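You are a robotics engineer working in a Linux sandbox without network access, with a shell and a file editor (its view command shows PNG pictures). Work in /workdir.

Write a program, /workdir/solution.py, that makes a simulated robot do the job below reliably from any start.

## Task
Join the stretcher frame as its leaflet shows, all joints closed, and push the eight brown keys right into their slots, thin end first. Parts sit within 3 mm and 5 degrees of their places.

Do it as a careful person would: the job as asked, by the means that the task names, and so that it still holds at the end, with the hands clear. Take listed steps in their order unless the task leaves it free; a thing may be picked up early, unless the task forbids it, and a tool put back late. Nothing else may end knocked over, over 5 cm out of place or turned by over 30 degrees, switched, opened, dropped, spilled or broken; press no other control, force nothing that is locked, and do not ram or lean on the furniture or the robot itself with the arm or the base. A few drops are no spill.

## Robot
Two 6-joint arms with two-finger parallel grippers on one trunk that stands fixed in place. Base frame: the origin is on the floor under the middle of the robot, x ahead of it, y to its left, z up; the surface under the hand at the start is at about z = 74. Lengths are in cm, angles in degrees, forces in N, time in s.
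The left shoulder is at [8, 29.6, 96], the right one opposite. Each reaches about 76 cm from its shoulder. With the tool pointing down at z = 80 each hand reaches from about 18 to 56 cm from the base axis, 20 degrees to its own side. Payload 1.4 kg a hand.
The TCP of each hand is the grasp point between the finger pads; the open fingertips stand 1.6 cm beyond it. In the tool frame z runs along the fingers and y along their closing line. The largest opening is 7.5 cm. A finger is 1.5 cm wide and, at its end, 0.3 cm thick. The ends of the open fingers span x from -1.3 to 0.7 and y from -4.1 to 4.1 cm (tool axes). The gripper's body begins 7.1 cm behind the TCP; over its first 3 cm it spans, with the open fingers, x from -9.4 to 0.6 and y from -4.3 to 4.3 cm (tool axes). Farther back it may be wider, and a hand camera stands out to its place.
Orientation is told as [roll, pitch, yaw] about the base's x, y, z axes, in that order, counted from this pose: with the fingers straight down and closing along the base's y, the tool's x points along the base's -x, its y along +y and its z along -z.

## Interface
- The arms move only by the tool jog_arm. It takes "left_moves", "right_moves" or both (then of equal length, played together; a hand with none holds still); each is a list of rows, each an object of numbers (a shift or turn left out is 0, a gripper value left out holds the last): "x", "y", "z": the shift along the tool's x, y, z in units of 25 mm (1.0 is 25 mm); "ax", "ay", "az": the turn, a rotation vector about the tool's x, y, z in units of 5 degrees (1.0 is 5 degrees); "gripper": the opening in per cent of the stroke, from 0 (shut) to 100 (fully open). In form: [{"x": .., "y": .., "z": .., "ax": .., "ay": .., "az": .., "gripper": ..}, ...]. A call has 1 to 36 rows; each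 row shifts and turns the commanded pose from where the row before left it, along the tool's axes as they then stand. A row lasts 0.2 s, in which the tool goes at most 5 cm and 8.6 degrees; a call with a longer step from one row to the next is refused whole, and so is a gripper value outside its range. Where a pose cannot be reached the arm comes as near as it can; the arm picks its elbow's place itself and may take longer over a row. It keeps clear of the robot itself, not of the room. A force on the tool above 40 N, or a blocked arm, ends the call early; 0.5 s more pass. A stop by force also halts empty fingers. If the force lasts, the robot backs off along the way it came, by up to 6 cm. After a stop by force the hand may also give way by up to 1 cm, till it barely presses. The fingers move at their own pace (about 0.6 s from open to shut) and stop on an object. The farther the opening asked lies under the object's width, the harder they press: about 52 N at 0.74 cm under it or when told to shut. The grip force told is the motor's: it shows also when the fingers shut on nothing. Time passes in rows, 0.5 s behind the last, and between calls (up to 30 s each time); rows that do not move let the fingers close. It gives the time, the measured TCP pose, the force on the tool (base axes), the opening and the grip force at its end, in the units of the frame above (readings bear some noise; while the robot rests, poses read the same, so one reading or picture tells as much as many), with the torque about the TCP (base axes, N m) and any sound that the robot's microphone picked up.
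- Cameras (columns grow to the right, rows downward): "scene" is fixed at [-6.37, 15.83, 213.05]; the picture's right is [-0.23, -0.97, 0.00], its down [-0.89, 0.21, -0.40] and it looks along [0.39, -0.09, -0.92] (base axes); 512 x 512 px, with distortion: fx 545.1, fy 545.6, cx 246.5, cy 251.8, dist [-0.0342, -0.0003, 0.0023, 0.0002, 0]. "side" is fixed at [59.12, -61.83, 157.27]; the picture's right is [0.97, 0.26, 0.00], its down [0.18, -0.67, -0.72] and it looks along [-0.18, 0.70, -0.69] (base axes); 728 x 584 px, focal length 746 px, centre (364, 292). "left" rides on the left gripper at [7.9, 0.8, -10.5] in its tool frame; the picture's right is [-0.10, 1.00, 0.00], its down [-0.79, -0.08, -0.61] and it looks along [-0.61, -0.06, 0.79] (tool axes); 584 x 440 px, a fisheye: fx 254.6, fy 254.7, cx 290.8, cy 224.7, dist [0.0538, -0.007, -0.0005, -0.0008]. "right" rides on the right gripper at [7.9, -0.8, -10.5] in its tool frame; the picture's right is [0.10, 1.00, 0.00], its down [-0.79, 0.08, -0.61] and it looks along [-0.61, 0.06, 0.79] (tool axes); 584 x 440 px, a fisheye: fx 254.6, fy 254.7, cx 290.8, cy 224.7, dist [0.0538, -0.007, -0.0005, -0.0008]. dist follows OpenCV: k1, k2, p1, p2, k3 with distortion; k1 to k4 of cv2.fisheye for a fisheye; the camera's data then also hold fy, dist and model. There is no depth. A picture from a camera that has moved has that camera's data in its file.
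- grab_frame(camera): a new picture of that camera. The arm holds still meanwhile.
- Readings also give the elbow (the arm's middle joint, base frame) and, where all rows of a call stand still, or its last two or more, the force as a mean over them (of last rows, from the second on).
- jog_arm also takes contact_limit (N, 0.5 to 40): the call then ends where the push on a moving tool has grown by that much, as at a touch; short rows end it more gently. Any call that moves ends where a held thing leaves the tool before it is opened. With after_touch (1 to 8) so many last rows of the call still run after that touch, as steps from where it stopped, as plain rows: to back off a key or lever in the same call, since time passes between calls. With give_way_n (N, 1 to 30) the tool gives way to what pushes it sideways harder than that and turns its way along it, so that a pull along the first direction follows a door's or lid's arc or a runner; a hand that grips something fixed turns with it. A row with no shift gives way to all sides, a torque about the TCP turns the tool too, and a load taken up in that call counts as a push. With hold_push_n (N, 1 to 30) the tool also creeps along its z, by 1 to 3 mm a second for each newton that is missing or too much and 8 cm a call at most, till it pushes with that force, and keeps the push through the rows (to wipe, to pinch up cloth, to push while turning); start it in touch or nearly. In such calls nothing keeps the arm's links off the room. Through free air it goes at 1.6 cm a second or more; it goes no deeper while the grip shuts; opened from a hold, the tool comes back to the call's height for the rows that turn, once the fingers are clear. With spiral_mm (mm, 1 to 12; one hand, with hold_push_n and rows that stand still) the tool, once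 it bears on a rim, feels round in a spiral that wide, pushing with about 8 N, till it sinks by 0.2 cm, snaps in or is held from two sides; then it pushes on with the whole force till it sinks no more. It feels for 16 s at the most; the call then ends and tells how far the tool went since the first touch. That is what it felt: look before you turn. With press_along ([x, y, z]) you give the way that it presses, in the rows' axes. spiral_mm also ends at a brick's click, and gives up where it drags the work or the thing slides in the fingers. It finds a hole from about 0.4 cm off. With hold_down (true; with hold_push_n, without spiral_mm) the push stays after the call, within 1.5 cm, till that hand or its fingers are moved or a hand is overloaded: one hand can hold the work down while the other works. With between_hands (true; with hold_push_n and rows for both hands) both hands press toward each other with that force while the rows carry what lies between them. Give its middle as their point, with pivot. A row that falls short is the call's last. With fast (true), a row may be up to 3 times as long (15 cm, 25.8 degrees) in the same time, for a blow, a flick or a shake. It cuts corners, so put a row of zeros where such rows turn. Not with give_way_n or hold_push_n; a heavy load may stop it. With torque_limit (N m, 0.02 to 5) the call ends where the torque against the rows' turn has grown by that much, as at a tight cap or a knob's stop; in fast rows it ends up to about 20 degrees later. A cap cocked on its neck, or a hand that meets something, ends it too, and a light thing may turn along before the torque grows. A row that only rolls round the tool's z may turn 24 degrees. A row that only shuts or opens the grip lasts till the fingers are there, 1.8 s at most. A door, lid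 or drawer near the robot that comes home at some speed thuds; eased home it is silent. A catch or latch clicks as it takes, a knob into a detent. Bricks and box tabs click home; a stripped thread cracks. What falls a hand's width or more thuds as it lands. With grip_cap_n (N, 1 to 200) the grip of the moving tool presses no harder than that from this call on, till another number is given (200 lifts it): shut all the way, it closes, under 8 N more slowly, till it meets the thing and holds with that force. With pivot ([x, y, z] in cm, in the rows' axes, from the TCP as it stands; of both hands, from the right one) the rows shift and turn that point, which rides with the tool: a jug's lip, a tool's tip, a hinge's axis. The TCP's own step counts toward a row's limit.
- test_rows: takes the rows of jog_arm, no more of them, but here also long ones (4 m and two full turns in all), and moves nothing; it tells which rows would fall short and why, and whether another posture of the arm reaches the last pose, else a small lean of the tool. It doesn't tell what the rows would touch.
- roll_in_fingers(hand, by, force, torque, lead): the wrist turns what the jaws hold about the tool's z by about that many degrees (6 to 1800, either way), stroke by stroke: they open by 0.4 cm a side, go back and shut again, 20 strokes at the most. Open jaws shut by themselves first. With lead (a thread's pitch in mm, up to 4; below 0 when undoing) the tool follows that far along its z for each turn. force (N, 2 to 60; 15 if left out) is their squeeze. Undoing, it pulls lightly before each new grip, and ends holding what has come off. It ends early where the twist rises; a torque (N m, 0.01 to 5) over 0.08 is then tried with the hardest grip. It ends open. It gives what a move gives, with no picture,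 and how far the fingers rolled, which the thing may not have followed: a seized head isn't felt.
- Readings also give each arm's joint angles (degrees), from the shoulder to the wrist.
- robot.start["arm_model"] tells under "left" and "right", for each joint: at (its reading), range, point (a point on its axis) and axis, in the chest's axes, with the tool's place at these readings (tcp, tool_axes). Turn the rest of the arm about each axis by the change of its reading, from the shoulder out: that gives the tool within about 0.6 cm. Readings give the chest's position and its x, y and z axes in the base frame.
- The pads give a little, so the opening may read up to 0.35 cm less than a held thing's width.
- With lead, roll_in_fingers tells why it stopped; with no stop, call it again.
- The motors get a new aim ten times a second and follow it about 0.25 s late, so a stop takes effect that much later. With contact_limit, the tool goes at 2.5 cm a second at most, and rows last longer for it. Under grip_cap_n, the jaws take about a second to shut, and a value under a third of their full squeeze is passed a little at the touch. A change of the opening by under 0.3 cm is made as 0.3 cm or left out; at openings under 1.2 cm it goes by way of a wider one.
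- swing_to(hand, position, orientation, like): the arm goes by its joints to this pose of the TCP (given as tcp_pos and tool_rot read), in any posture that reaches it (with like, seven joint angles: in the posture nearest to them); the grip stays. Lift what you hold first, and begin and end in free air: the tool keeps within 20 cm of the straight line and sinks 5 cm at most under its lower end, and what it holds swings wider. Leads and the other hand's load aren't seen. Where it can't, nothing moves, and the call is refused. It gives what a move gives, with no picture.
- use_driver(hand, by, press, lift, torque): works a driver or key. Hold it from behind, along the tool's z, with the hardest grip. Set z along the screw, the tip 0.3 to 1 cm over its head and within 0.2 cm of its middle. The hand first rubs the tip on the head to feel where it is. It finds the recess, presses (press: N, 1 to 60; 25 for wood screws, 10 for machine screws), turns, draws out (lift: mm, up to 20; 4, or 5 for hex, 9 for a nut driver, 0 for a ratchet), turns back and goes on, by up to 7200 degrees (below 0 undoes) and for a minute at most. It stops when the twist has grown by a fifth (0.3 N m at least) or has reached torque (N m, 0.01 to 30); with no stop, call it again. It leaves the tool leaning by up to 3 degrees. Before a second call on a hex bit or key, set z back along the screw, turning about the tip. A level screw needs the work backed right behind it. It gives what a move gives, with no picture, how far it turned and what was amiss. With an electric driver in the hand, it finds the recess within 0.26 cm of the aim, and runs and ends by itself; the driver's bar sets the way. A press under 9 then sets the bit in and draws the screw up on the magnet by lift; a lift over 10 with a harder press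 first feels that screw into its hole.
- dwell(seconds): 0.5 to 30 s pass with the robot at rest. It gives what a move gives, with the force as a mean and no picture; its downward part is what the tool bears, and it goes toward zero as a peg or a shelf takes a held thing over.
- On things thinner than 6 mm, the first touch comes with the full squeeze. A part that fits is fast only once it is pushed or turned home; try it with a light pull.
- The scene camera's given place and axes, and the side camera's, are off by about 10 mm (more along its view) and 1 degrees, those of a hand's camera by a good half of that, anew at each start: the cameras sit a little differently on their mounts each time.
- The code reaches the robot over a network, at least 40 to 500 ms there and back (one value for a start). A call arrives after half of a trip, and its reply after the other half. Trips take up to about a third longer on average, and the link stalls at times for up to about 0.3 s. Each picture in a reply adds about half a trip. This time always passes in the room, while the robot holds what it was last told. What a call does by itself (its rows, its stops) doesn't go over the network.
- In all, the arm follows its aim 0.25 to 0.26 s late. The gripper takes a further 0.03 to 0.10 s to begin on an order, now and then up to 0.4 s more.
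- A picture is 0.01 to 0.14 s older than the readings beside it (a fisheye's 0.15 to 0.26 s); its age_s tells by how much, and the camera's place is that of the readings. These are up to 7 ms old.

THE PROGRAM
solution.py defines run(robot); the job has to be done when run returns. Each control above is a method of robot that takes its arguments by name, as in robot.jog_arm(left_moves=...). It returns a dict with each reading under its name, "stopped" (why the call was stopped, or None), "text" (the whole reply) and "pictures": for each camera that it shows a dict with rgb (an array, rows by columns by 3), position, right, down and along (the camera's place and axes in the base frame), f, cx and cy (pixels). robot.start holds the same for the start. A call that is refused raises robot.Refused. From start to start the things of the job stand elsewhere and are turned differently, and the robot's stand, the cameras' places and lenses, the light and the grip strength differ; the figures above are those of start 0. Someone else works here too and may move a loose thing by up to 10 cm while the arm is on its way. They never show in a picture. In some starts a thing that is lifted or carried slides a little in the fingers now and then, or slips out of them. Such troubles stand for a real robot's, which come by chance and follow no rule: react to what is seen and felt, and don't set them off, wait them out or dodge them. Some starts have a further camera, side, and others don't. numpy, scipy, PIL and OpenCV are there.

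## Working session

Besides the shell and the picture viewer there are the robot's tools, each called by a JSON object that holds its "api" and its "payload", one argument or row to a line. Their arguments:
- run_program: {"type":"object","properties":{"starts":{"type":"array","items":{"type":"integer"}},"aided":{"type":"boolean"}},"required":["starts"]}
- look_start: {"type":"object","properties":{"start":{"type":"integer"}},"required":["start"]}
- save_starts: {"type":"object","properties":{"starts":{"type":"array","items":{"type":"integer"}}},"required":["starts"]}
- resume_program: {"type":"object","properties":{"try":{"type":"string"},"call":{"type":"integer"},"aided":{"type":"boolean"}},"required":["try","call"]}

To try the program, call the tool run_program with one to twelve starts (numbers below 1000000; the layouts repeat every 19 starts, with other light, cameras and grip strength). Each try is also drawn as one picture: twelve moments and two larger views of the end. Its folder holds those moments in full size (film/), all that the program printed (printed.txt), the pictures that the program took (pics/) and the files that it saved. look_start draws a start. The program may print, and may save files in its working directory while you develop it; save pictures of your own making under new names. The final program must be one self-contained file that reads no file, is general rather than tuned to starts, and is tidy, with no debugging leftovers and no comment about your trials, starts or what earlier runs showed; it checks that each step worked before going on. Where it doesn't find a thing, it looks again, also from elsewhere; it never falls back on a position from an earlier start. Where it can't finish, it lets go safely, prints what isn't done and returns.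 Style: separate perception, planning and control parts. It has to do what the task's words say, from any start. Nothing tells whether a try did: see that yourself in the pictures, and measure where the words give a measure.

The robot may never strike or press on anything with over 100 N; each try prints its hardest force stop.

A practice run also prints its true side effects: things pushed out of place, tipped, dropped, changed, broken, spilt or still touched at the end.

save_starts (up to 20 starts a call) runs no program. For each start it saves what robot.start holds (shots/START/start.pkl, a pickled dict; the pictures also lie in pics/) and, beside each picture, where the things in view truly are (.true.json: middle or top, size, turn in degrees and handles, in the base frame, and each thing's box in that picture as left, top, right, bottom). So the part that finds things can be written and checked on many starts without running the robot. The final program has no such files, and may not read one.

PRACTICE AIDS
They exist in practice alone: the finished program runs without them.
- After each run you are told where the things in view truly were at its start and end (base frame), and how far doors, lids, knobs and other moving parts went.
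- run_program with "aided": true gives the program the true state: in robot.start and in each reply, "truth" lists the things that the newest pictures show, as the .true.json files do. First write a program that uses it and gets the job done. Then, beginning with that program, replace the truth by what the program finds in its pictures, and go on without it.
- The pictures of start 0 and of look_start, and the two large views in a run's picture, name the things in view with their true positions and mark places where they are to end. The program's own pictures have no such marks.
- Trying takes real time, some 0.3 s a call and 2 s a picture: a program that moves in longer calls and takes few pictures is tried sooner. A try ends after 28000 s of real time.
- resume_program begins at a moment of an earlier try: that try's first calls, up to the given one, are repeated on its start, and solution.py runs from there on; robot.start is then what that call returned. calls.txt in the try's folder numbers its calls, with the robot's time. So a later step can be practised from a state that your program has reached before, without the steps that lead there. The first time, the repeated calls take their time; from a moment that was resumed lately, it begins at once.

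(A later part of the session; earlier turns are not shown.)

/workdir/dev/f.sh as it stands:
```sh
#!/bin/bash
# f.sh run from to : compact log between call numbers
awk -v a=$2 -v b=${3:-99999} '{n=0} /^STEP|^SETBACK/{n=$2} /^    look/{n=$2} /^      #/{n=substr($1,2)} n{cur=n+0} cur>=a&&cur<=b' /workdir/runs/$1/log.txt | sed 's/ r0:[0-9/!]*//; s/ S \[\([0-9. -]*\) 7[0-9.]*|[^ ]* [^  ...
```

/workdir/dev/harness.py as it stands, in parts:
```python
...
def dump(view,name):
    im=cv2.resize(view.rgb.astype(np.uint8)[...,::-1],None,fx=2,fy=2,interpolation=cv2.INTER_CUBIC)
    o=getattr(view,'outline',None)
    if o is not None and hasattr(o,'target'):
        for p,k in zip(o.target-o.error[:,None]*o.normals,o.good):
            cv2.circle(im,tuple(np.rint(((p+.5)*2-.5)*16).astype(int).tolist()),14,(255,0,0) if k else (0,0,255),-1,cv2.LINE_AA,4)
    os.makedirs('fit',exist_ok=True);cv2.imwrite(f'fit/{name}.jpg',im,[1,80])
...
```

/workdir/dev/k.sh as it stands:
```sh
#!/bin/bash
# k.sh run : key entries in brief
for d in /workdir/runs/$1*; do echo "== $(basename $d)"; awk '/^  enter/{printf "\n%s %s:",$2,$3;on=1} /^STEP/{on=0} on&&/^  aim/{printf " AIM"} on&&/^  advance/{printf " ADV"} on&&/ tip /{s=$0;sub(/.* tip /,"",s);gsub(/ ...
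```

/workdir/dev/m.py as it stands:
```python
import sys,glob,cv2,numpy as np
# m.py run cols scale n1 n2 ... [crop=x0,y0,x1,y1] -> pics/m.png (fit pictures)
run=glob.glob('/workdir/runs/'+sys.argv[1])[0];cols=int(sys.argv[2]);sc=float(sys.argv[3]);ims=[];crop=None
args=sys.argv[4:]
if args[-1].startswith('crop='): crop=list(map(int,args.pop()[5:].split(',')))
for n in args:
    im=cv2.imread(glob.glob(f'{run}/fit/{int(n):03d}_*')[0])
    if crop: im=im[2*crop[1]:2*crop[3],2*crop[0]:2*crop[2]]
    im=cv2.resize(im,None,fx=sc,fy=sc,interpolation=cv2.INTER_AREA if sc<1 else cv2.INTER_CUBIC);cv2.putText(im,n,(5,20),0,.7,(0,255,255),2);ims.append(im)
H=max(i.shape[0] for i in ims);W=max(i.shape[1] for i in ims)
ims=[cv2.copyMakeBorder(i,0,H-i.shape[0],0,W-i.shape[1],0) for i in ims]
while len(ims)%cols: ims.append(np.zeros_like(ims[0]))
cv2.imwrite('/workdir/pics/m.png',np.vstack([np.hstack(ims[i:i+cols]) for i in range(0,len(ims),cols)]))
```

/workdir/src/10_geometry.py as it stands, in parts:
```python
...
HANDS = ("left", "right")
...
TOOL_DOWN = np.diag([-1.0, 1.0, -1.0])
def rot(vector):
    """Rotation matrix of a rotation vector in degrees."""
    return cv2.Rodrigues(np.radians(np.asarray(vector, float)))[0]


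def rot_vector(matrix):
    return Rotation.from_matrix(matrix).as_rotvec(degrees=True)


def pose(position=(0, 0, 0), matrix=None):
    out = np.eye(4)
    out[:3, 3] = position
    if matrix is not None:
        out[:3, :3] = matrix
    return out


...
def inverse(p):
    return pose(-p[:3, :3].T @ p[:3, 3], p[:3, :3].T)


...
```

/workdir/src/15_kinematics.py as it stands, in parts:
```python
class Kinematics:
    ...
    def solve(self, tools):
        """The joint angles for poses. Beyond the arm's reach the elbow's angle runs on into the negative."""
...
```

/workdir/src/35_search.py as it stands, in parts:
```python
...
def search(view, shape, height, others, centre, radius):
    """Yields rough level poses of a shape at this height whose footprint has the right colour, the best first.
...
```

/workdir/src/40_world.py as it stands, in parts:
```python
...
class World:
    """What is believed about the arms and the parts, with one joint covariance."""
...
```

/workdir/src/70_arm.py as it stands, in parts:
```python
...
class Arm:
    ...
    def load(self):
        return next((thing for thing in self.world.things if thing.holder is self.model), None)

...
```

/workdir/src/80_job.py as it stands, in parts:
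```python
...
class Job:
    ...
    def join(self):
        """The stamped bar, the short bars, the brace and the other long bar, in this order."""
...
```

```bash
cd /workdir && W=420 dev/f.sh 029_start3 693 701; grep -h -A1 'out of reach' runs/029_start{1,15}/log.txt | grep '#' | cut -c1-520; sed -n 1,61p src/15_kinematics.py
```

```text
look 693 right 0.4s S1:42/44 L2:104/113 s3:43/47 b4:40/43 
#694 r n=4 [23.19,-16.21,80.4] r=[1.2,1.7,1.0] F=[0.2,0.4,-0.7] w=3.0
look 695 right 0.4s S1:42/49 L2:119/136 s3:46/57 b4:35/48 
STEP 695 t=1142.5 s3[ 0.11  0.22 -0.61] s5[-0.02  0.03 -0.85] b4[ 0.1   0.05 -0.43] L2[0.35 0.13 0.02] keys 2.37 2.54 2.43 2.41 2.43 2.41
bring k9[23.85 -15.60 74.25|0.0 0.0 0.5]
take k9[23.85 -15.60 74.25|0.0 0.0 0.5] left hold(at-2.1 flip1 p0 sk0)
#696 r n=20 [19.58,-52.48,97.06] r=[-0.5,0.0,-1.5] F=[1.8,-1.6,1.0] w=3.0
#697 l n=36 [26.2,-16.4,80.12] r=[4.1,0.8,-176.6] F=[-0.3,0.9,0.6] w=3.19 g=0.1 EVENT ["left hand out of reach,approached as far as the arm can: row 34 (row 34: the arm would meet the robot's body; short by 2.3 cm and 3.0 degrees)"]
SETBACK 697 left hand out of reach,approached as far as the arm can ['key_up','g','bring','g','take','hover','reach','move','play','send']
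#698 l n=2 [26.16,-16.37,81.11] r=[3.9,0.8,-176.7] F=[0.1,-1.1,0.3] w=3.19
look 699 left 0.2s L2:79/84 s5:64/70 
STEP 699 t=1156.6 s3[ 0.1   0.14 -0.59] s5[ 0.12  0.06 -0.72] b4[ 0.08  0.06 -0.42] L2[ 0.24  0.12 -0.02] keys 2.37 2.54 2.43 2.41 2.43 2.41
bring k9[23.86 -15.60 74.25|-0.0 0.0 0.6]
take k9[23.86 -15.60 74.25|-0.0 0.0 0.6] left hold(at-2.1 flip1 p0 sk0)
#700 l n=4 [25.92,-16.5,81.06] r=[4.0,0.8,-177.0] F=[0.6,0.8,-0.5] w=3.19 g=0.0 EVENT ["left hand out of reach,approached as far as the arm can: row 1 (row 1: the arm would meet the robot's body; short by 0.4 cm and 0.0 degrees)"]
SETBACK 700 left hand out of reach,approached as far as the arm can ['key_up','g','bring','g','take','hover','reach','move','play','send']
STEP 700 t=1158.0 s3[ 0.1   0.11 -0.59] s5[ 0.12  0.06 -0.72] b4[ 0.08  0.06 -0.42] L2[ 0.24  0.12 -0.02] keys 2.37 2.54 2.43 2.41 2.43 2.41
bring k13[49.33 -18.69 75.87|-0.0 0.0 -92.8]
take k13[49.33 -18.69 75.87|-0.0 0.0 -92.8] right hold(at-1.9 flip0 p0 sk0)
#701 l n=34 [20.2,52.4,97.07] r=[3.1,-1.1,-4.7] F=[0.4,-0.8,-0.4] w=3.19
      #23 r n=36 t=77.8 p=[18.69, -8.63, 84.36] r=[13.1, -14.7, 19.3] F=[0.6, 0.8, 0.2] w=7.51 g=0.1 EVENT ["right hand out of reach, approached as far as the arm can: row 34 (row 34: the arm would meet the robot's body; short by 0.5 cm and 0.0 degrees)"]
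      #37 r n=8 t=119.1 p=[19.26, -7.21, 84.72] r=[3.0, 0.8, -30.1] F=[0.8, 1.1, 0.1] w=7.51 g=0.0 EVENT ["right hand out of reach, approached as far as the arm can: row 5 (row 5: the arm would meet the robot's body; short by 1.3 cm and 2.0 degrees)"]
      #24 r n=24 t=72.7 p=[18.77, -9.46, 85.05] r=[11.3, -16.4, 21.5] F=[-0.1, 0.0, -0.6] w=7.49 g=0.1 EVENT ["right hand out of reach, approached as far as the arm can: row 22 (row 22: the arm would meet the robot's body; short by 2.1 cm and 2.0 degrees)"]
class Kinematics:
    """One arm's six joints, from the model that the robot gives."""

    def __init__(self, model, chest):
        used = [i for i, axis in enumerate(model["axis"]) if np.any(axis)]
        self.used = used
        self.at, self.range = np.array(model["at"])[used], np.array(model["range"])[used]
        self.axes = unit(np.array(model["axis"])[used]) @ chest[:3, :3].T
        self.points = apply(chest, np.array(model["point"])[used])
        tool_axes = Rotation.from_matrix(np.array(model["tool_axes"]).T).as_matrix()
        self.tool = chest @ pose(model["tcp"], tool_axes)
        self.base = self.points[0]
        roll = self.axes[5]
        wrist = self.points[5] + roll * ((self.points[4] - self.points[5]) @ roll)
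        self.wrist_in_tool = apply(inverse(self.tool), wrist)
        self.roll_in_tool = self.tool[:3, :3].T @ roll
        self.radial = unit(np.cross(self.axes[1], UP))
        self.chain = [self.in_plane(p) for p in (*self.points[1:4], wrist)]

    def in_plane(self, points):
        """Points as complex numbers in the plane of the unswung arm."""
        return (points - self.base) @ self.radial + 1j * points[..., 2]

    def forward(self, joints):
        """The tool's pose, and each joint's axis and a point on it."""
        whole, axes, points = np.eye(4), [], []
        for axis, point, turn in zip(self.axes, self.points, joints - self.at):
            axes.append(whole[:3, :3] @ axis)
            points.append(apply(whole, point))
            matrix = rot(axis * turn)
            whole = whole @ pose(point - matrix @ point, matrix)
        return whole @ self.tool, np.array(axes), np.array(points)

    def solve(self, tools):
        """The joint angles for poses. Beyond the arm's reach the elbow's angle runs on into the negative."""
        offset = apply(tools, self.wrist_in_tool) - self.base
        swing = angle_about(self.axes[0], self.radial, offset)
        offset, roll, side = (turned(v, self.axes[0], -swing)
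                              for v in (offset, tools[..., :3, :3] @ self.roll_in_tool, tools[..., :3, 0]))
        pitch = angle_about(self.axes[1], self.axes[5], roll)
        shoulder, elbow, hinge, wrist = self.chain
        reach = self.in_plane(offset + self.base) + (hinge - wrist) * np.exp(-1j * np.radians(pitch)) - shoulder
        upper, fore = abs(elbow - shoulder), abs(hinge - elbow)
        cosine = (abs(reach) ** 2 + upper ** 2 - fore ** 2) / (2 * upper * abs(reach))
        upper_arm = upper * np.exp(1j * (np.angle(reach) + np.arccos(np.clip(cosine, -1, 1))))
        first = -np.degrees(np.angle(upper_arm / (elbow - shoulder)))
        second = -np.degrees(np.angle((reach - upper_arm) / (hinge - elbow)))
        roll, side = (turned(v, self.axes[1], -pitch) for v in (roll, side))
        lean = angle_about(self.axes[4], self.axes[5], roll)
        twist = angle_about(self.axes[5], self.tool[:3, 0], turned(side, self.axes[4], -lean))
        joints = wrap(self.at + np.stack([swing, first, second - first, pitch - second, lean, twist], -1))
        joints[..., 2] -= 8 * np.maximum(abs(reach) - upper - fore, 0)
        return joints

    def margin(self, joints):
        """Degrees left to the nearest joint limit. A nearly straight arm sways, so the elbow has a limit of its own."""
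        room = np.minimum(joints - self.range[:, 0], self.range[:, 1] - joints)
        room[..., 2] = np.minimum((joints[..., 2] - 38.0) / 2, self.range[2, 1] - joints[..., 2])
        return room.min(-1)
```

```bash
cd /workdir && cat build.sh && cat > dev/ex19.py <<'EOF'
import pickle,re
def run(robot):
    W=World(robot.start);out=[]
    for name in HANDS:
        h=W.hands[name];sg=1 if name=='left' else -1
        for y in (-24,-18,-12,-6,0,6,12,18,26,34):
            for z,yaw,pitch in ((76,0,0),(76,90,0),(76,-90,0),(76,179*-sg,0),(76,-135*sg,0),(86,0,0),(86,0,-25),(86,-90*sg,0),(86,-170*sg,0)):
                R=rot((0,pitch,0))@rot((0,0,yaw))@TOOL_DOWN
                ps=[h.reading,pose((36,y*sg,90),rot((0,0,yaw/2))@TOOL_DOWN)]+[pose((x,y*sg,z),R) for x in np.arange(36,11,-1.5)]
                rows=[]
                for a,b in zip(ps,ps[1:]):
                    l=inverse(a)@b;rows.append(dict(zip(("x","y","z","ax","ay","az"),map(float,np.r_[l[:3,3]/2.5,rot_vector(l[:3,:3])/5]))))
                try: t=robot.test_rows(**{name+'_moves':rows})['text']
                except robot.Refused as e: t='REF '+str(e)
                out.append((name,y*sg,z,yaw,pitch,t,ps))
    pickle.dump((out,[W.hands[n].kinematics.solve(np.array(o[6])) for o in out for n in [o[0]]]),open('probe.pkl','wb'))
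    print(out[0][5][:300])
EOF
./build.sh dev/ex19.py
```

```text
#!/bin/bash
# build.sh [dev files...] : src + dev files -> solution.py
cd /workdir; cat src/*.py "$@" > solution.py; python3 -m py_compile solution.py && rm -rf __pycache__
```

{"api": "run_program", "payload": {
  "starts": [3]
}}

```text
start 3: the program ran to its end; ended at 28 s after 180 calls; force stops 0; side effects: none; picture: runs/030_start3/film.png
truly, at the start (base frame, cm): stamped stretcher bar middle [54.6, 14.2, 75.7], turned -89.0 degrees; long stretcher bar middle [25.6, 5.6, 75.7], turned 88.0 degrees; short stretcher bar middle [39.2, 13.3, 75.7], turned 83.0 degrees; short stretcher bar middle [34.6, 39.1, 75.7], turned -111.0 degrees; cross brace middle [55.2, 39.6, 75.7], turned -93.0 degrees; canvas key middle [36.1, -10.6, 75.9], turned 177.0 degrees; canvas key middle [35.7, -18.6, 75.9], turned 177.0 degrees; canvas key middle [41.3, -10.9, 75.9], turned 177.0 degrees; canvas key middle [40.9, -18.9, 75.9], turned 177.0 degrees; canvas key middle [46.5, -11.2, 75.9], turned 177.0 degrees; canvas key middle [46.1, -19.2, 75.9], turned 177.0 degrees; canvas key middle [51.7, -11.5, 75.9], turned 177.0 degrees; canvas key middle [51.3, -19.5, 75.9], turned 177.0 degrees; paint box middle [43.8, -47.0, 75.3], turned -90.0 degrees; green small tube middle [44.4, -40.4, 75.4], turned -90.0 degrees; yellow small tube middle [44.4, -53.6, 75.4], turned 90.0 degrees
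truly, at the end (base frame, cm): stamped stretcher bar middle [54.6, 14.2, 75.7], turned -89.0 degrees; long stretcher bar middle [25.6, 5.6, 75.7], turned 88.0 degrees; short stretcher bar middle [39.2, 13.3, 75.7], turned 83.0 degrees; short stretcher bar middle [34.6, 39.1, 75.7], turned -111.0 degrees; cross brace middle [55.2, 39.6, 75.7], turned -93.0 degrees; canvas key middle [36.1, -10.6, 75.9], turned 177.0 degrees; canvas key middle [35.7, -18.6, 75.9], turned 177.0 degrees; canvas key middle [41.3, -10.9, 75.9], turned 177.0 degrees; canvas key middle [40.9, -18.9, 75.9], turned 177.0 degrees; canvas key middle [46.5, -11.2, 75.9], turned 177.0 degrees; canvas key middle [46.1, -19.2, 75.9], turned 177.0 degrees; canvas key middle [51.7, -11.5, 75.9], turned 177.0 degrees; canvas key middle [51.3, -19.5, 75.9], turned 177.0 degrees; paint box middle [43.8, -47.0, 75.3], turned -90.0 degrees; green small tube middle [44.4, -40.4, 75.4], turned -90.0 degrees; yellow small tube middle [44.4, -53.6, 75.4], turned 90.0 degrees
left hand would fall short: row 1, 2, 3, 4, 5, 6, 7, 8, 9, 10, 11, 12, 13, 14, 15, 16, 17, 18 (row 1: joint 4 at its end (1 is at the shoulder); short by 18.6 cm and 0.0 degrees; no clear posture reaches the last pose from here)
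```

```bash
cd /workdir && cat > /tmp/p1.py <<'EOF'
import pickle,re,numpy as np
out,J=pickle.load(open('runs/030_start3/probe.pkl','rb'))
xs=np.arange(36,11,-1.5)
tab={}
for o,j in zip(out,J):
    name,y,z,yaw,pitch,t,ps=o
    m=re.search(r'short: row ([\d, ]+) \(row \d+: ([^;]*)',t)
    if not m: s='ok'
    else:
        rows=[int(v) for v in m[1].split(',')]
        last=18
        k=18
        while k in rows: k-=1
        why=m[2]
        s=(f'{xs[k-2]:.0f}' if k>=2 else 'X')+('B' if 'body' in why else 'j'+why.split()[1] if 'joint' in why else why[:8])+('' if rows[0]==k+1 else '*')+(f'({j[k][0]:.0f})' if k>=2 else '')
    tab.setdefault((name,y),[]).append(s)
print([ (o[2],o[3],o[4]) for o in out[:9]])
for k,v in tab.items(): print(k[0][0],k[1],' '.join(f'{x:>10}' for x in v))
EOF
python3 /tmp/p1.py; python3 -c "
import pickle;s=pickle.load(open('/workdir/shots/3/start.pkl','rb'));print(s['arm_model']['left']['point'][:2],s['arm_model']['left']['range'],s['arm_model']['right']['point'][:2])"
```

```text
[(76, 0, 0), (76, 90, 0), (76, -90, 0), (76, -179, 0), (76, -135, 0), (86, 0, 0), (86, 0, -25), (86, -90, 0), (86, -170, 0)]
l -24        Xj4        Xj4        Xj4        Xj4        Xj4        Xj4        Xj4        Xj4        Xj4
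l -18  18j4*(71)        Xj4        Xj4  27j4*(71)        Xj4  18j4*(71)  18j4*(79)        Xj4  20j4*(79)
l -12  18j4*(69)        Xj4  22j4*(70)  27j4*(68)  28j4*(67)  18j4*(69)  18j4*(78)  21j4*(72)  20j4*(78)
l -6    18B(66)        Xj6  22j4*(68)  27j4*(65)  28j4*(64)    18B(66)    18B(76)  21j4*(70)  20j4*(76)
l 0    18B(61)        Xj6    22B(64)  27j6*(61)    28B(60)    18B(61)    18B(73)    21B(66)    20B(73)
l 6    18B(56)        Xj6    22B(60)        Xj6    28B(54)    18B(56)    18B(70)    21B(62)  20j6*(70)
l 12    18B(48)   32j6(28)    22B(54)        Xj6    28B(47)    18B(48)    18B(64)    21B(56)  20j6*(64)
l 18    18B(36)    22B(25)    22B(45)        Xj6    28B(38)    18B(36)    18B(53)    21B(48)  20j6*(54)
l 26    21B(12)    22B(-1)    22B(27)        Xj6  28j6*(20)    22B(11)    27B(13)    21B(29)        Xj6
l 34   21B(-12)   22B(-27)     22B(1)        Xj6        Xj6   21B(-12)   26B(-14)     21B(1)        Xj6
r 24  Xthe arm   Xthe arm   Xthe arm   Xthe arm   Xthe arm   Xthe arm   Xthe arm   Xthe arm   Xthe arm 
r 18  Xthe arm   Xthe arm   Xthe arm   Xthe arm   Xthe arm   Xthe arm   Xthe arm   Xthe arm   Xthe arm 
r 12  Xthe arm   Xthe arm   Xthe arm   Xthe arm   Xthe arm   Xthe arm   Xthe arm   Xthe arm   Xthe arm 
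r 6  Xthe arm   Xthe arm         Xj6  Xthe arm   Xthe arm   Xthe arm   Xthe arm   Xthe arm   Xthe arm 
r 0    18B(61)  Xthe arm         Xj6  Xthe arm   Xthe arm  32the arm (45) 36the arm (48)  Xthe arm   Xthe arm 
r -6    18B(56)    22B(60)        Xj6        Xj6    28B(54)    18B(56)    18B(70)    21B(62)  20j6*(70)
r -12    18B(48)    22B(54)   32j6(28)        Xj6    28B(47)    18B(48)    18B(64)    21B(56)  20j6*(64)
r -18    18B(36)    22B(45)    22B(25)        Xj6    28B(38)    18B(36)    18B(53)    21B(48)  20j6*(54)
r -26    21B(12)    22B(27)    22B(-1)        Xj6  28j6*(20)    22B(11)    27B(13)    21B(29)        Xj6
r -34   21B(-12)     22B(1)   22B(-27)        Xj6        Xj6   21B(-12)   26B(-14)     21B(2)        Xj6
[[6.0, 30.0, -4.09], [7.77, 29.06, 0.0]] [[-148.0, 173.0], [-88.0, 118.0], [0.0, 0.0], [2.0, 175.0], [-88.0, 88.0], [2.0, 178.0], [-118.0, 118.0]] [[6.0, -30.0, -4.09], [7.74, -30.99, 0.0]]
```

```bash
cd /workdir && W=165 dev/f.sh 029_start16 93 123; W=165 dev/f.sh 029_start16 298 306;  W=165 dev/f.sh 029_start16 318 323
```

```text
#93 r n=27 [62.35,-12.26,81.42] r=[-20.0,-42.8,89.8] F=[2.0,0.6,0.7] w=4.93
look 94 right 0.3s S1:110/110 L2:88/100 s3:157/160 s4:54/56 b5:54/58 k9:4/12! k13:3/9!
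#95 r n=4 [62.23,-12.36,79.9] r=[-19.1,-42.8,89.7] F=[0.7,0.0,0.7] w=4.93
#96 r n=1 [62.18,-12.36,79.84] r=[-19.0,-42.7,89.6] F=[0.6,0.4,0.7] w=4.93
#97 r n=10 [64.14,-9.04,76.31] r=[-19.2,-43.0,90.4] F=[-1.9,-1.0,0.1] w=4.93
#98 r n=1 [64.04,-9.13,76.02] r=[-19.4,-42.6,89.9] F=[4.0,0.5,-0.2] w=4.93
#99 r n=1 [64.06,-9.15,76.15] r=[-19.5,-42.7,89.9] F=[-0.5,-0.3,-1.1] w=4.93
#100 r n=2 [63.99,-9.25,76.22] r=[-18.6,-42.4,89.1] F=[-2.0,-0.6,0.1] w=3.19
#101 r n=3 [63.73,-9.41,76.55] r=[-17.2,-42.1,88.0] F=[-1.1,-0.6,-2.9] w=3.19
look 102 right 0.9s L2:49/51 s3:89/122 s4:36/42 k8:5/12! k12:2/10! 
held S1 [65.08 -2.37 75.85|-13.3 0.6 75.1] grip [-3.45 0.02 4.77|-179.8 -44.4 180.0] T[64.8,-3.9,76.3] -105.0
#103 r n=2 [64.03,-9.34,76.89] r=[-17.8,-42.2,88.4] F=[0.3,0.1,-0.4] w=4.48
#104 r n=7 [62.35,-12.63,80.45] r=[-18.3,-42.4,88.4] F=[2.4,0.8,-1.9] w=4.48
look 105 right 0.2s S1:108/108 L2:82/102 s3:156/161 s4:49/52 b5:51/53 k9:4/12! k13:3/9!
SETBACK 105 the part has slid in the fingers ['join','g','bring','lift','look_at_load']
STEP 105 t=236.8 S1(65.4,-2.6,75)f8.0 L2(33.8,-1.8,-90)f8.0 s3(45.2,-11.1,-180)f4.1 s4(56.3,22.7,150)f8.0 b5(71.6,25.9,161)f0.0
bring S1[65.39 -2.56 75.70|0.0 -0.0 75.4]
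take S1[65.39 -2.56 75.70|0.0 -0.0 75.4] right hold(at-4.4 flip0 p45 sk-15)
#106 r n=1 [62.34,-12.76,81.18] r=[-19.1,-42.7,89.4] F=[0.4,0.5,-0.8] w=4.98
look 107 right 0.2s S1:111/111 L2:80/103 s3:159/163 s4:48/50 b5:54/57 k9:4/12! k13:3/9!
#108 r n=3 [62.3,-12.71,80.19] r=[-19.9,-43.1,90.3] F=[-3.5,0.6,0.8] w=4.98
#109 r n=1 [62.28,-12.7,79.97] r=[-19.6,-43.2,90.1] F=[-2.0,-0.3,0.3] w=4.98
#110 r n=1 [62.23,-12.64,79.81] r=[-19.4,-43.2,90.0] F=[-2.3,-0.5,0.2] w=4.98
#111 r n=10 [64.04,-9.35,76.27] r=[-19.6,-43.5,90.8] F=[-2.9,-0.4,1.2] w=4.98
#112 r n=1 [64.42,-9.4,76.43] r=[-20.3,-42.9,91.0] F=[-3.3,-0.8,1.3] w=4.98
#113 r n=1 [63.98,-9.49,76.04] r=[-19.2,-42.6,89.8] F=[3.2,1.0,-1.8] w=4.98
SETBACK 113 the fingers are blocked ['join','g','bring','g','take','descend']
#114 r n=8 [61.66,-13.81,80.6] r=[-18.9,-42.6,89.1] F=[3.0,1.0,-1.6] w=4.98
look 115 right 0.3s S1:112/112 L2:77/100 s3:177/180 s4:46/47 b5:53/57 k9:4/12! k13:3/9!
STEP 115 t=251.5 S1(65.4,-2.6,75)f8.0 L2(33.8,-1.8,-90)f8.0 s3(45.2,-11.1,-180)f6.1 s4(56.3,22.7,150)f8.0 b5(71.6,25.9,161)f0.0
bring S1[65.38 -2.55 75.70|0.0 -0.1 75.5]
take S1[65.38 -2.55 75.70|0.0 -0.1 75.5] right hold(at-4.6 flip1 p35 sk-8)
#116 r n=30 [63.0,-11.43,81.33] r=[9.3,34.8,-98.3] F=[-4.6,0.0,0.5] w=4.68
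look 117 right 0.2s S1:169/183 L2:22/22 s3:102/112 k7:4/12! k11:2/10! 
#118 r n=4 [62.81,-11.51,79.76] r=[8.4,34.6,-99.1] F=[-1.1,-0.3,-0.4] w=4.68
#119 r n=1 [62.84,-11.53,79.39] r=[8.2,34.6,-99.2] F=[-2.8,0.3,0.6] w=4.68
#120 r n=1 [62.95,-11.53,79.53] r=[8.4,34.6,-99.1] F=[-3.1,-0.7,0.7] w=4.68
#121 r n=9 [64.43,-9.92,77.32] r=[8.2,34.1,-100.6] F=[1.3,-0.4,4.4] w=4.68 g=0.1 EVENT ["stopped in row 9 (right hand): the force on the tool changed by as much as w
SETBACK 121 stopped in row 9 (right hand): the force on the tool changed by as much as was asked; the commanded pose now lies on the row's line,as far along as the t
#122 r n=6 [63.44,-11.77,79.92] r=[8.3,33.9,-100.5] F=[2.1,0.9,-0.7] w=4.68
look 123 right 0.2s S1:175/182 s3:118/127 k7:4/12! k11:2/10! 
STEP 123 t=269.2 S1(65.5,-2.3,76)f8.0 L2(33.9,-1.9,-90)f8.0 s3(45.3,-11.0,-180)f6.1 s4(56.3,22.7,150)f8.0 b5(71.5,26.0,161)f0.0
bring S1[65.47 -2.27 75.70|0.0 -0.0 75.7]
pull S1[65.47 -2.27 75.70|0.0 -0.0 75.7] right hold(at-17.9 flip0 p0 sk-30) c3.2
#298 l n=2 [66.43,26.34,77.14] r=[3.3,-38.4,-22.3] F=[-3.7,0.5,0.0] w=2.55
#299 l n=3 [66.4,26.39,77.76] r=[3.1,-37.9,-22.1] F=[-0.9,0.4,-2.1] w=2.52
look 300 left 0.5s S1:61/61 b5:60/97! k12:1/9! 
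held b5 [71.69 26.11 76.18|0.2 -0.6 161.4] grip [-4.49 -0.02 3.93|180.0 34.8 0.0] T[71.7,24.4,76.2] -110.0
#301 l n=2 [66.3,26.35,77.5] r=[3.0,-37.7,-22.1] F=[0.8,0.1,-0.7] w=2.52
#302 l n=1 [66.41,26.35,77.42] r=[3.1,-37.8,-22.1] F=[-4.5,0.6,1.2] w=2.52
#303 l n=2 [66.57,26.35,77.47] r=[3.2,-38.1,-22.2] F=[-0.2,-0.3,0.9] w=3.84
#304 l n=7 [64.31,27.28,81.22] r=[3.3,-37.9,-22.1] F=[3.5,0.4,0.1] w=3.84
look 305 left 0.2s S1:102/109 s4:43/43 b5:117/126 k12:1/9! 
SETBACK 305 the part has slid in the fingers ['join','g','bring','lift','look_at_load']
STEP 305 t=558.8 s3[ 0.02  0.12 -0.21] s4[-0.04  0.02  0.29] L2[ 0.51  5.94 -1.14] keys 
bring b5[71.79 26.20 75.70|-0.0 -0.0 159.8]
take b5[71.79 26.20 75.70|-0.0 -0.0 159.8] left hold(at4.9 flip1 p-35 sk0)
#306 l n=1 [64.54,27.62,81.81] r=[3.6,-38.5,-23.7] F=[-0.3,-0.9,-1.4] w=4.23
look 318 left 1.0s S1:186/186 L2:385/387 s3:139/140 s4:149/150 k11:9/16
held b5 [45.53 -2.10 81.42|-0.5 -0.4 -179.1] grip [-4.69 -0.06 3.67|-179.5 35.0 0.6] T[45.2,-3.2,81.4] -90.0 misfit [-0.02  2.84 -0.48] off -0.09 S[56.78 -1.81 91.3]
#319 l n=11 [38.8,-4.94,76.94] r=[-2.4,-37.0,1.2] F=[0.0,0.1,0.1] w=2.52
#320 l n=2 [38.86,-4.98,76.98] r=[-2.5,-37.2,1.5] F=[-0.3,-0.1,0.8] w=3.84
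#321 l n=7 [36.02,-5.1,81.09] r=[-2.8,-37.0,1.4] F=[0.1,-1.9,-0.3] w=3.84
look 322 left 0.6s S1:160/160 L2:434/440 s3:123/126 s4:111/111 b5:70/70 k12:6/16! k13:8/14
SETBACK 322 the part has slid in the fingers ['join','g','bring','carry','look_at_load']
STEP 322 t=587.7 s3[-0.03  0.11  0.16] s4[-0.02  0.03  0.21] b5[-0.14  2.86  0.23] L2[ 0.44  5.92 -1.08] keys 
slide b5[45.52 -2.20 75.70|-0.0 -0.0 -178.5] right hold(at-0.1 flip1 p-12 sk0) c0.2
take b5[45.52 -2.20 75.70|-0.0 -0.0 -178.5] right hold(at-0.1 flip1 p-12 sk0)
#323 l n=29 [17.98,52.37,97.07] r=[4.1,-0.8,-2.0] F=[1.2,1.2,0.5] w=3.84
```

```bash
cd /workdir && python3 dev/m.py 029_start16 3 0.6 103 112 303 320 >/dev/null; ls runs/029_start16/fit | awk -F_ '$1>95&&$1<125 || $1>295&&$1<325' | tr '\n' ' '
```

```text
102_right.jpg 105_right.jpg 107_right.jpg 115_right.jpg 117_right.jpg 123_right.jpg 300_left.jpg 305_left.jpg 307_left.jpg 316_left.jpg 318_left.jpg 322_left.jpg Traceback (most recent call last):
  File "/workdir/dev/m.py", line 7, in <module>
    im=cv2.imread(glob.glob(f'{run}/fit/{int(n):03d}_*')[0])
                  ~~~~~~~~~~~~~~~~~~~~~~~~~~~~~~~~~~~~~~^^^
IndexError: list index out of range
```

```bash
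cd /workdir && python3 dev/m.py 029_start16 3 0.7 102 300 318 117 123 316; W=170 dev/f.sh 029_start16 316 318 | tail -5
```

```text
look 316 left 0.1s S1:62/65 b5:67/94 k11:1/8! 
held b5 [71.77 26.25 76.23|0.5 -0.7 159.0] grip [-4.66 -0.07 3.64|-179.4 35.2 0.8] T[71.7,24.7,76.2] -111.0
#317 l n=22 [38.75,-4.87,82.52] r=[-2.4,-37.0,1.0] F=[-0.6,2.0,0.0] w=2.52
look 318 left 1.0s S1:186/186 L2:385/387 s3:139/140 s4:149/150 k11:9/16
held b5 [45.53 -2.10 81.42|-0.5 -0.4 -179.1] grip [-4.69 -0.06 3.67|-179.5 35.0 0.6] T[45.2,-3.2,81.4] -90.0 misfit [-0.02  2.84 -0.48] off -0.09 S[56.78 -1.81 91.3]
```

View /workdir/pics/m.png

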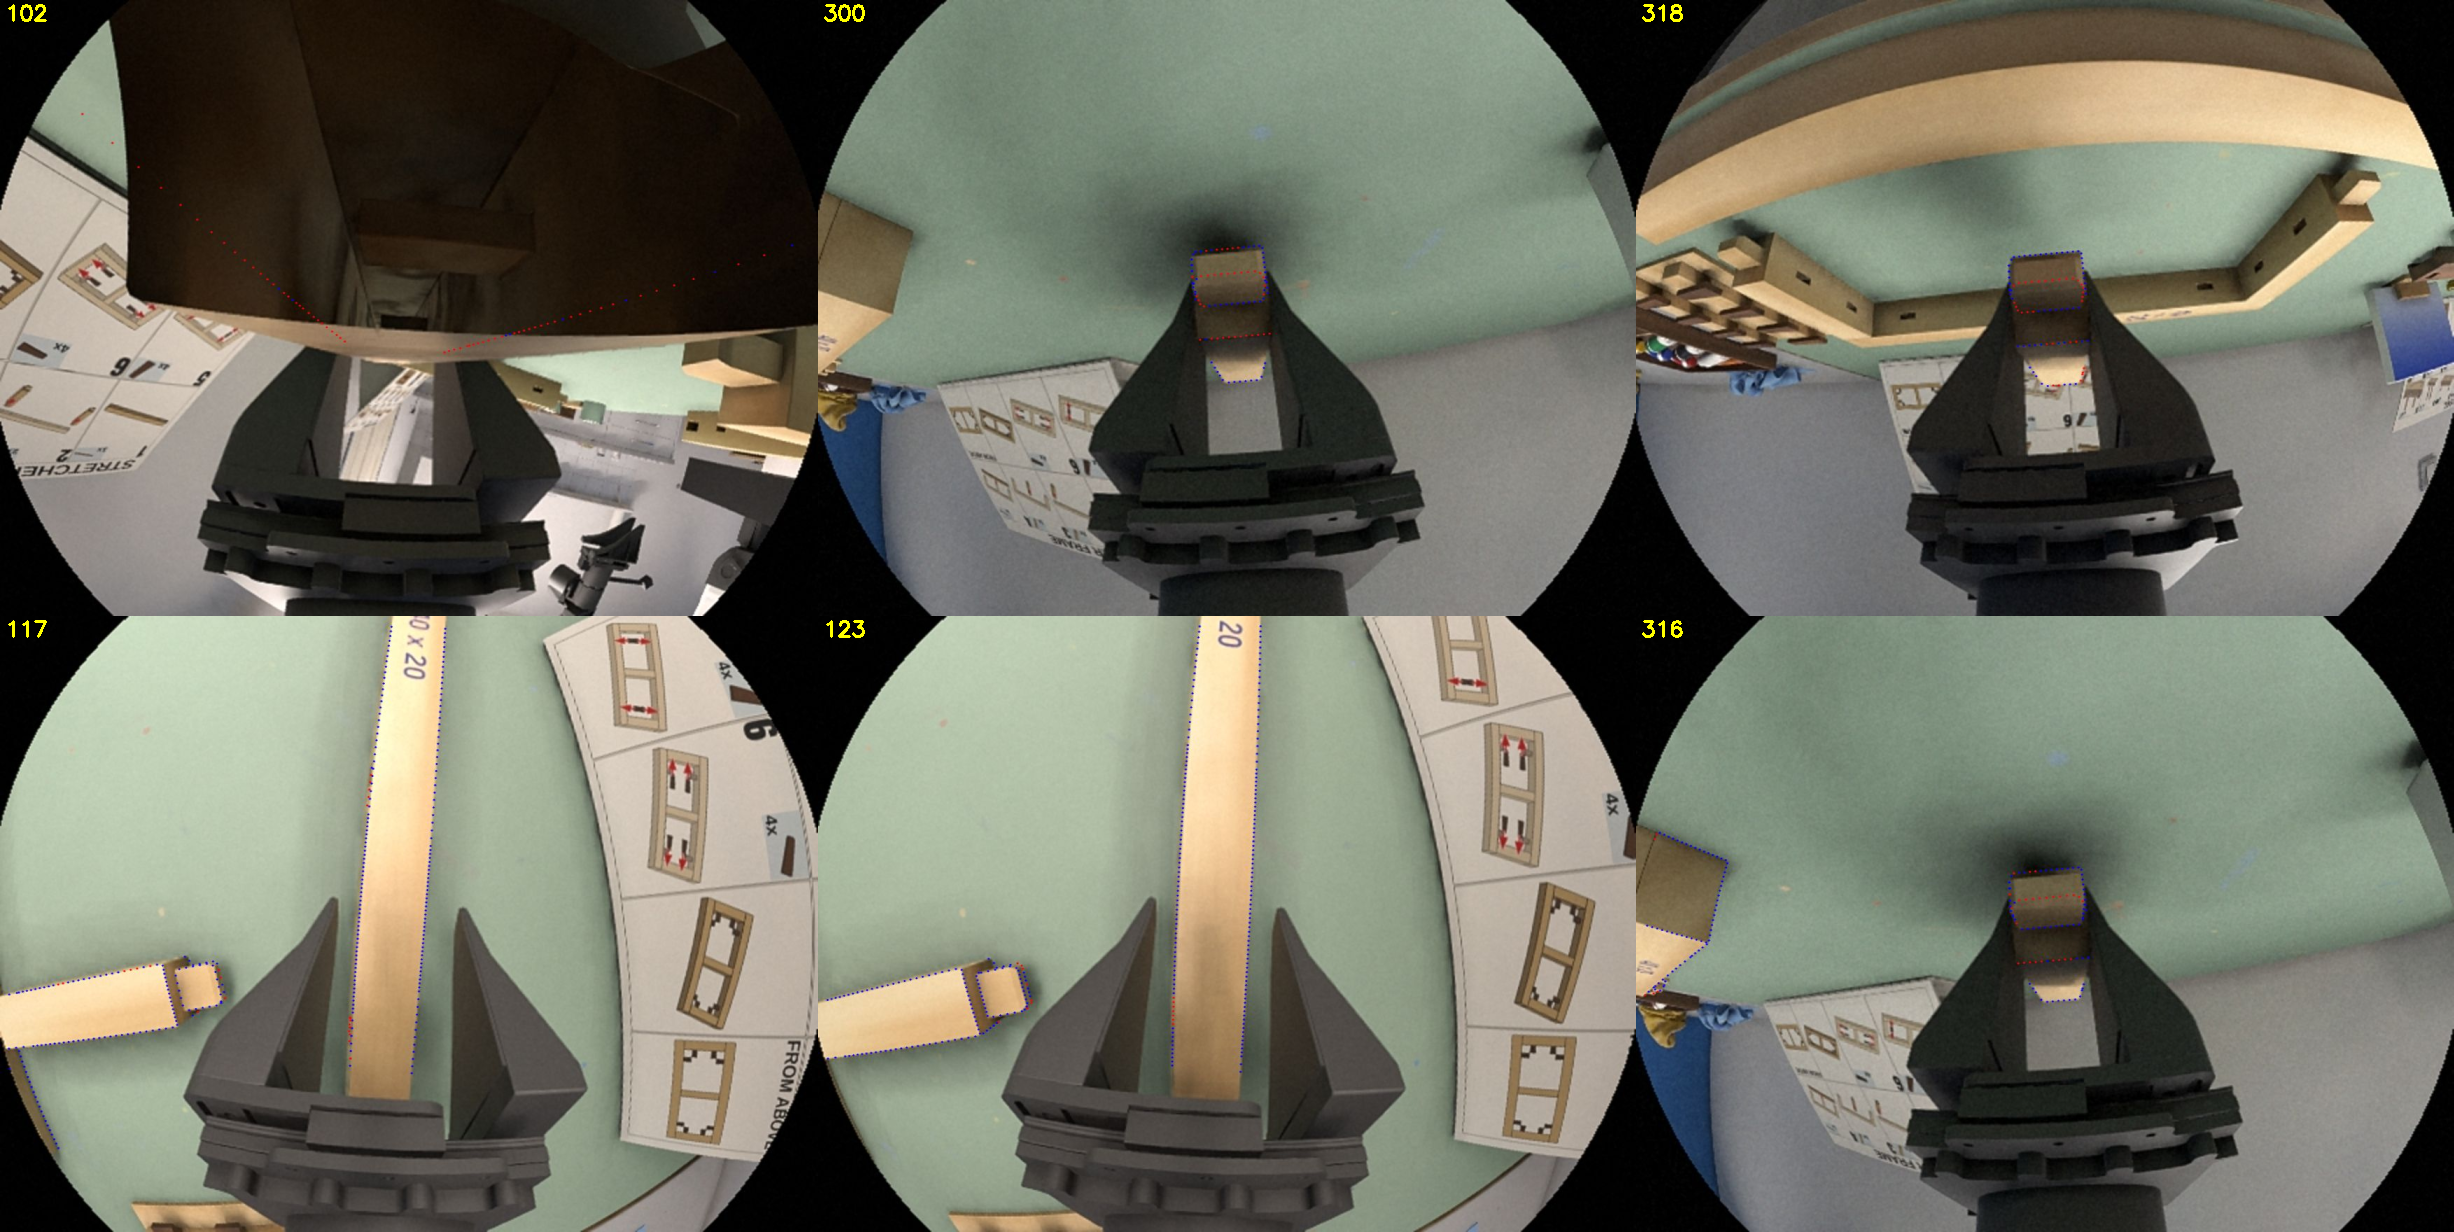

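```bash
cd /workdir && dev/k.sh 029_start1 | cut -c1-330 | head -5; dev/k.sh 029_start16 | cut -c1-330; W=175 dev/f.sh 029_start16 945 967 | grep -v '^look.*scene'
```

```text
== 029_start1

left slot(S2,13.2): [-1.08 .07 -.01]o.09 AIM [-.06 .1 .44]o.10 [-.64 -.03 -.46]o.10 [-.29 . .1 ]o.11 ADV [.88 .13 .17]o.09 ADV [1.66 .1 .08]o.17
left slot(S2,-13.2): [-1.27 .3 -.33]o.25 AIM [-.09 -.18 1.67]o.25 [-.41 .04 .45]o.25 [.3 .1 -.6]o.26 ADV [.57 . -.19]o.23 ADV [.54 -. -.16]o1.50 ADV [.54 -.23 -.26]o2.44 ADV [1.28 -.37 -.28]o2.75
== 029_start14
== 029_start16

left slot(S1,13.2): [-1.21 .09 -.07]o.08 AIM [-.3 -.06 .04]o.09 ADV [.49 -.12 -.11]o.08 ADV [1.55 -.13 -.07]o.12
right slot(S1,-13.2): [-1.35 .16 -.18]o.18 AIM [-.27 .07 .02]o.18 ADV [.6 -.02 .12]o.30 ADV [1.61 .11 .12]o.34
right slot(L2,13.2): [-1.22 -.05 -.2 ]o.37 AIM [-.22 .21 -.32]o.37 [-.49 -.02 .03]o.37 ADV [.75 -.04 .09]o.49 ADV [1.57 .01 -. ]o.52
left slot(L2,-13.2): [-1.5 -. .25]o.54 AIM [-.22 -.02 -.27]o.54 [-.15 -.04 .1 ]o.54 ADV [.56 -.04 .1 ]o.54 ADV [1.56 -.01 -.01]o.52
right slot(s3,3.2): [-1.29 .03 -.01]o.55 AIM [-.42 -.11 -.26]o.56 [-.28 -.06 .01]o.57 ADV [-.09 .18 .13]o.64 [-.58 .07 .2 ]o.63 AIM [-.52 .08 -.13]o.62 [-.29 -.24 -.5 ]o.62 [-.25 .01 -.14]o.62 ADV [-.11 .05 -.2 ]o.62 [-.42 -.03 -.11]o.61 AIM [-.37 -.17 .08]o.62 [-.39 -.08 .41]o.61 ADV [-.1 .21 .49]o.64 [-.43 .1 .56]o.63
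right slot(s3,3.2): [-1.18 -.16 .03]o.56 AIM [-.48 .06 -.21]o.56 [-.22 -.09 -.13]o.56 [-.25 .01 .11]o.56 ADV [.67 .09 .05]o.56 ADV [1.65 .22 .04]o.58
right slot(s3,-3.2): [-1.31 -.06 .03]o.65 AIM [-.31 -.2 -.08]o.65 [-.31 .02 .14]o.66 ADV [.66 -.22 .01]o.66 ADV [1.53 -.18 -.05]o.67
left slot(s4,3.2): [-1.22 -.14 .17]o.21 AIM [-.42 .26 -.39]o.21 [-.36 .02 .12]o.21 ADV [.74 .24 -.1 ]o.20 ADV [1.73 .26 -.08]o.18
left slot(s4,-3.2):
#945 l n=1 [33.82,-9.46,76.91] r=[3.7,-1.9,-123.4] F=[0.6,-0.6,-0.2] w=3.19
look 946 left 0.3s L2:224/227 s3:85/85 b5:53/53
#947 l n=1 [33.82,-9.46,77.07] r=[3.7,-1.9,-123.4] F=[0.0,-0.1,-1.2] w=3.19
#948 l n=3 [33.94,-9.67,76.53] r=[3.8,-2.0,-123.4] F=[-0.8,2.0,0.7] w=3.19
#949 l n=1 [33.83,-9.69,76.19] r=[3.9,-2.0,-123.5] F=[0.0,-0.6,0.7] w=3.19
#950 l n=1 [33.88,-9.57,76.13] r=[3.8,-2.0,-123.4] F=[0.9,-2.9,2.1] w=3.19
#951 l n=6 [33.87,-9.59,76.13] r=[4.1,-2.0,-123.4] F=[0.2,-0.2,0.6] w=1.68
#952 l n=5 [34.32,-9.59,77.53] r=[4.0,-1.9,-123.2] F=[-0.4,0.9,-0.5] w=1.74
look 953 left 0.6s S1:5/6 L2:205/206 s3:85/85 b5:56/56 k11:31/31
held k11 [34.25 -8.15 75.03|0.0 11.8 -120.7] grip [-1.77 -0.02 2.14|-180.0 -11.6 179.7] T[34.0,-9.2,75.1] 149.0
#954 l n=36 [52.15,5.14,78.9] r=[-3.8,-10.1,68.0] F=[1.5,-1.4,0.7] w=1.74
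#955 l n=4 [53.84,6.21,80.91] r=[-3.8,-10.1,80.6] F=[-4.2,2.0,-0.4] w=1.74
look 956 left 0.4s S1:191/201 L2:177/183 s4:69/80 b5:34/34 k6:10/17 k11:26/31
held k11 [54.21 10.59 79.03|-0.4 0.6 82.2] grip [-1.75 -0.02 2.12|-179.9 -11.8 179.7] T[54.0,9.3,79.1] -8.0 tip [-1.19 -0.05  3.29] open 0.46
enter left slot(s4,-3.2)
#957 l n=8 [53.74,6.23,77.52] r=[-2.8,-10.5,81.0] F=[-0.9,0.6,0.6] w=1.74
#958 l n=1 [53.62,6.31,77.29] r=[-3.1,-11.2,80.9] F=[-2.1,0.8,0.2] w=1.74
#959 l n=1 [54.1,6.11,77.75] r=[-3.6,-10.9,81.0] F=[-3.6,2.0,0.4] w=1.74
SETBACK 959 the fingers are blocked ['key_up','g','bring','g','enter','descend']
put_down left
#960 l n=2 [54.02,6.11,77.7] r=[-3.7,-10.9,81.0] F=[-1.6,1.1,-0.1] w=3.02
#961 l n=1 [54.38,6.12,77.93] r=[-3.9,-10.9,81.2] F=[-2.9,2.1,0.6] w=3.02
look 962 left 0.5s S1:176/179 L2:177/184 s4:77/93 b5:30/31 
#963 l n=7 [53.52,6.79,82.63] r=[-3.4,-11.0,81.2] F=[3.2,-0.9,-0.3] w=3.02
STEP 963 t=1739.6 s3[-0.21  0.08  1.08] s4[-0.09  0.11  1.05] b5[-0.13  0.13  1.  ] L2[-0.32  0.32  0.45] keys 2.49 2.38 2.36 2.41 2.40 2.39 2.41
bring k11[54.38 10.77 74.25|-0.0 -0.0 82.8]
view [54.38 10.77 74.25]
#964 l n=33 [57.81,-2.05,87.18] r=[44.0,0.5,-120.7] F=[1.0,-0.8,-0.6] w=7.5
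look 965 left 0.3s S1:189/200 L2:77/79 s3:25/30 s4:67/81 b5:37/41
SETBACK 965 a key can't be taken where it lies ['key_up','g','bring']
STEP 965 t=1747.3 s3[-0.19  0.08  1.18] s4[-0.12  0.21  0.99] b5[-0.19  0.14  1.07] L2[-0.3   0.3   0.51] keys 2.49 2.38 2.36 2.41 2.40 2.39 2.41
bring k11[54.34 10.76 74.25|0.0 -0.0 82.9]
view [54.34 10.76 74.25]
#966 l n=5 [52.31,0.71,87.12] r=[44.2,0.5,-121.2] F=[2.4,-1.5,-0.8] w=7.5
look 967 left 0.4s S1:198/215 L2:126/139 s3:41/43 s4:82/84 b5:62/63
SETBACK 967 a key can't be taken where it lies ['key_up','g','bring']
STEP 967 t=1750.1 s3[-0.21  0.07  1.22] s4[-0.12  0.17  1.06] b5[-0.18  0.14  1.07] L2[-0.31  0.32  0.51] keys 2.48 2.38 2.36 2.41 2.40 2.39 2.40
bring k11[54.35 10.74 74.25|0.0 0.0 82.9]
view [54.35 10.74 74.25]
```

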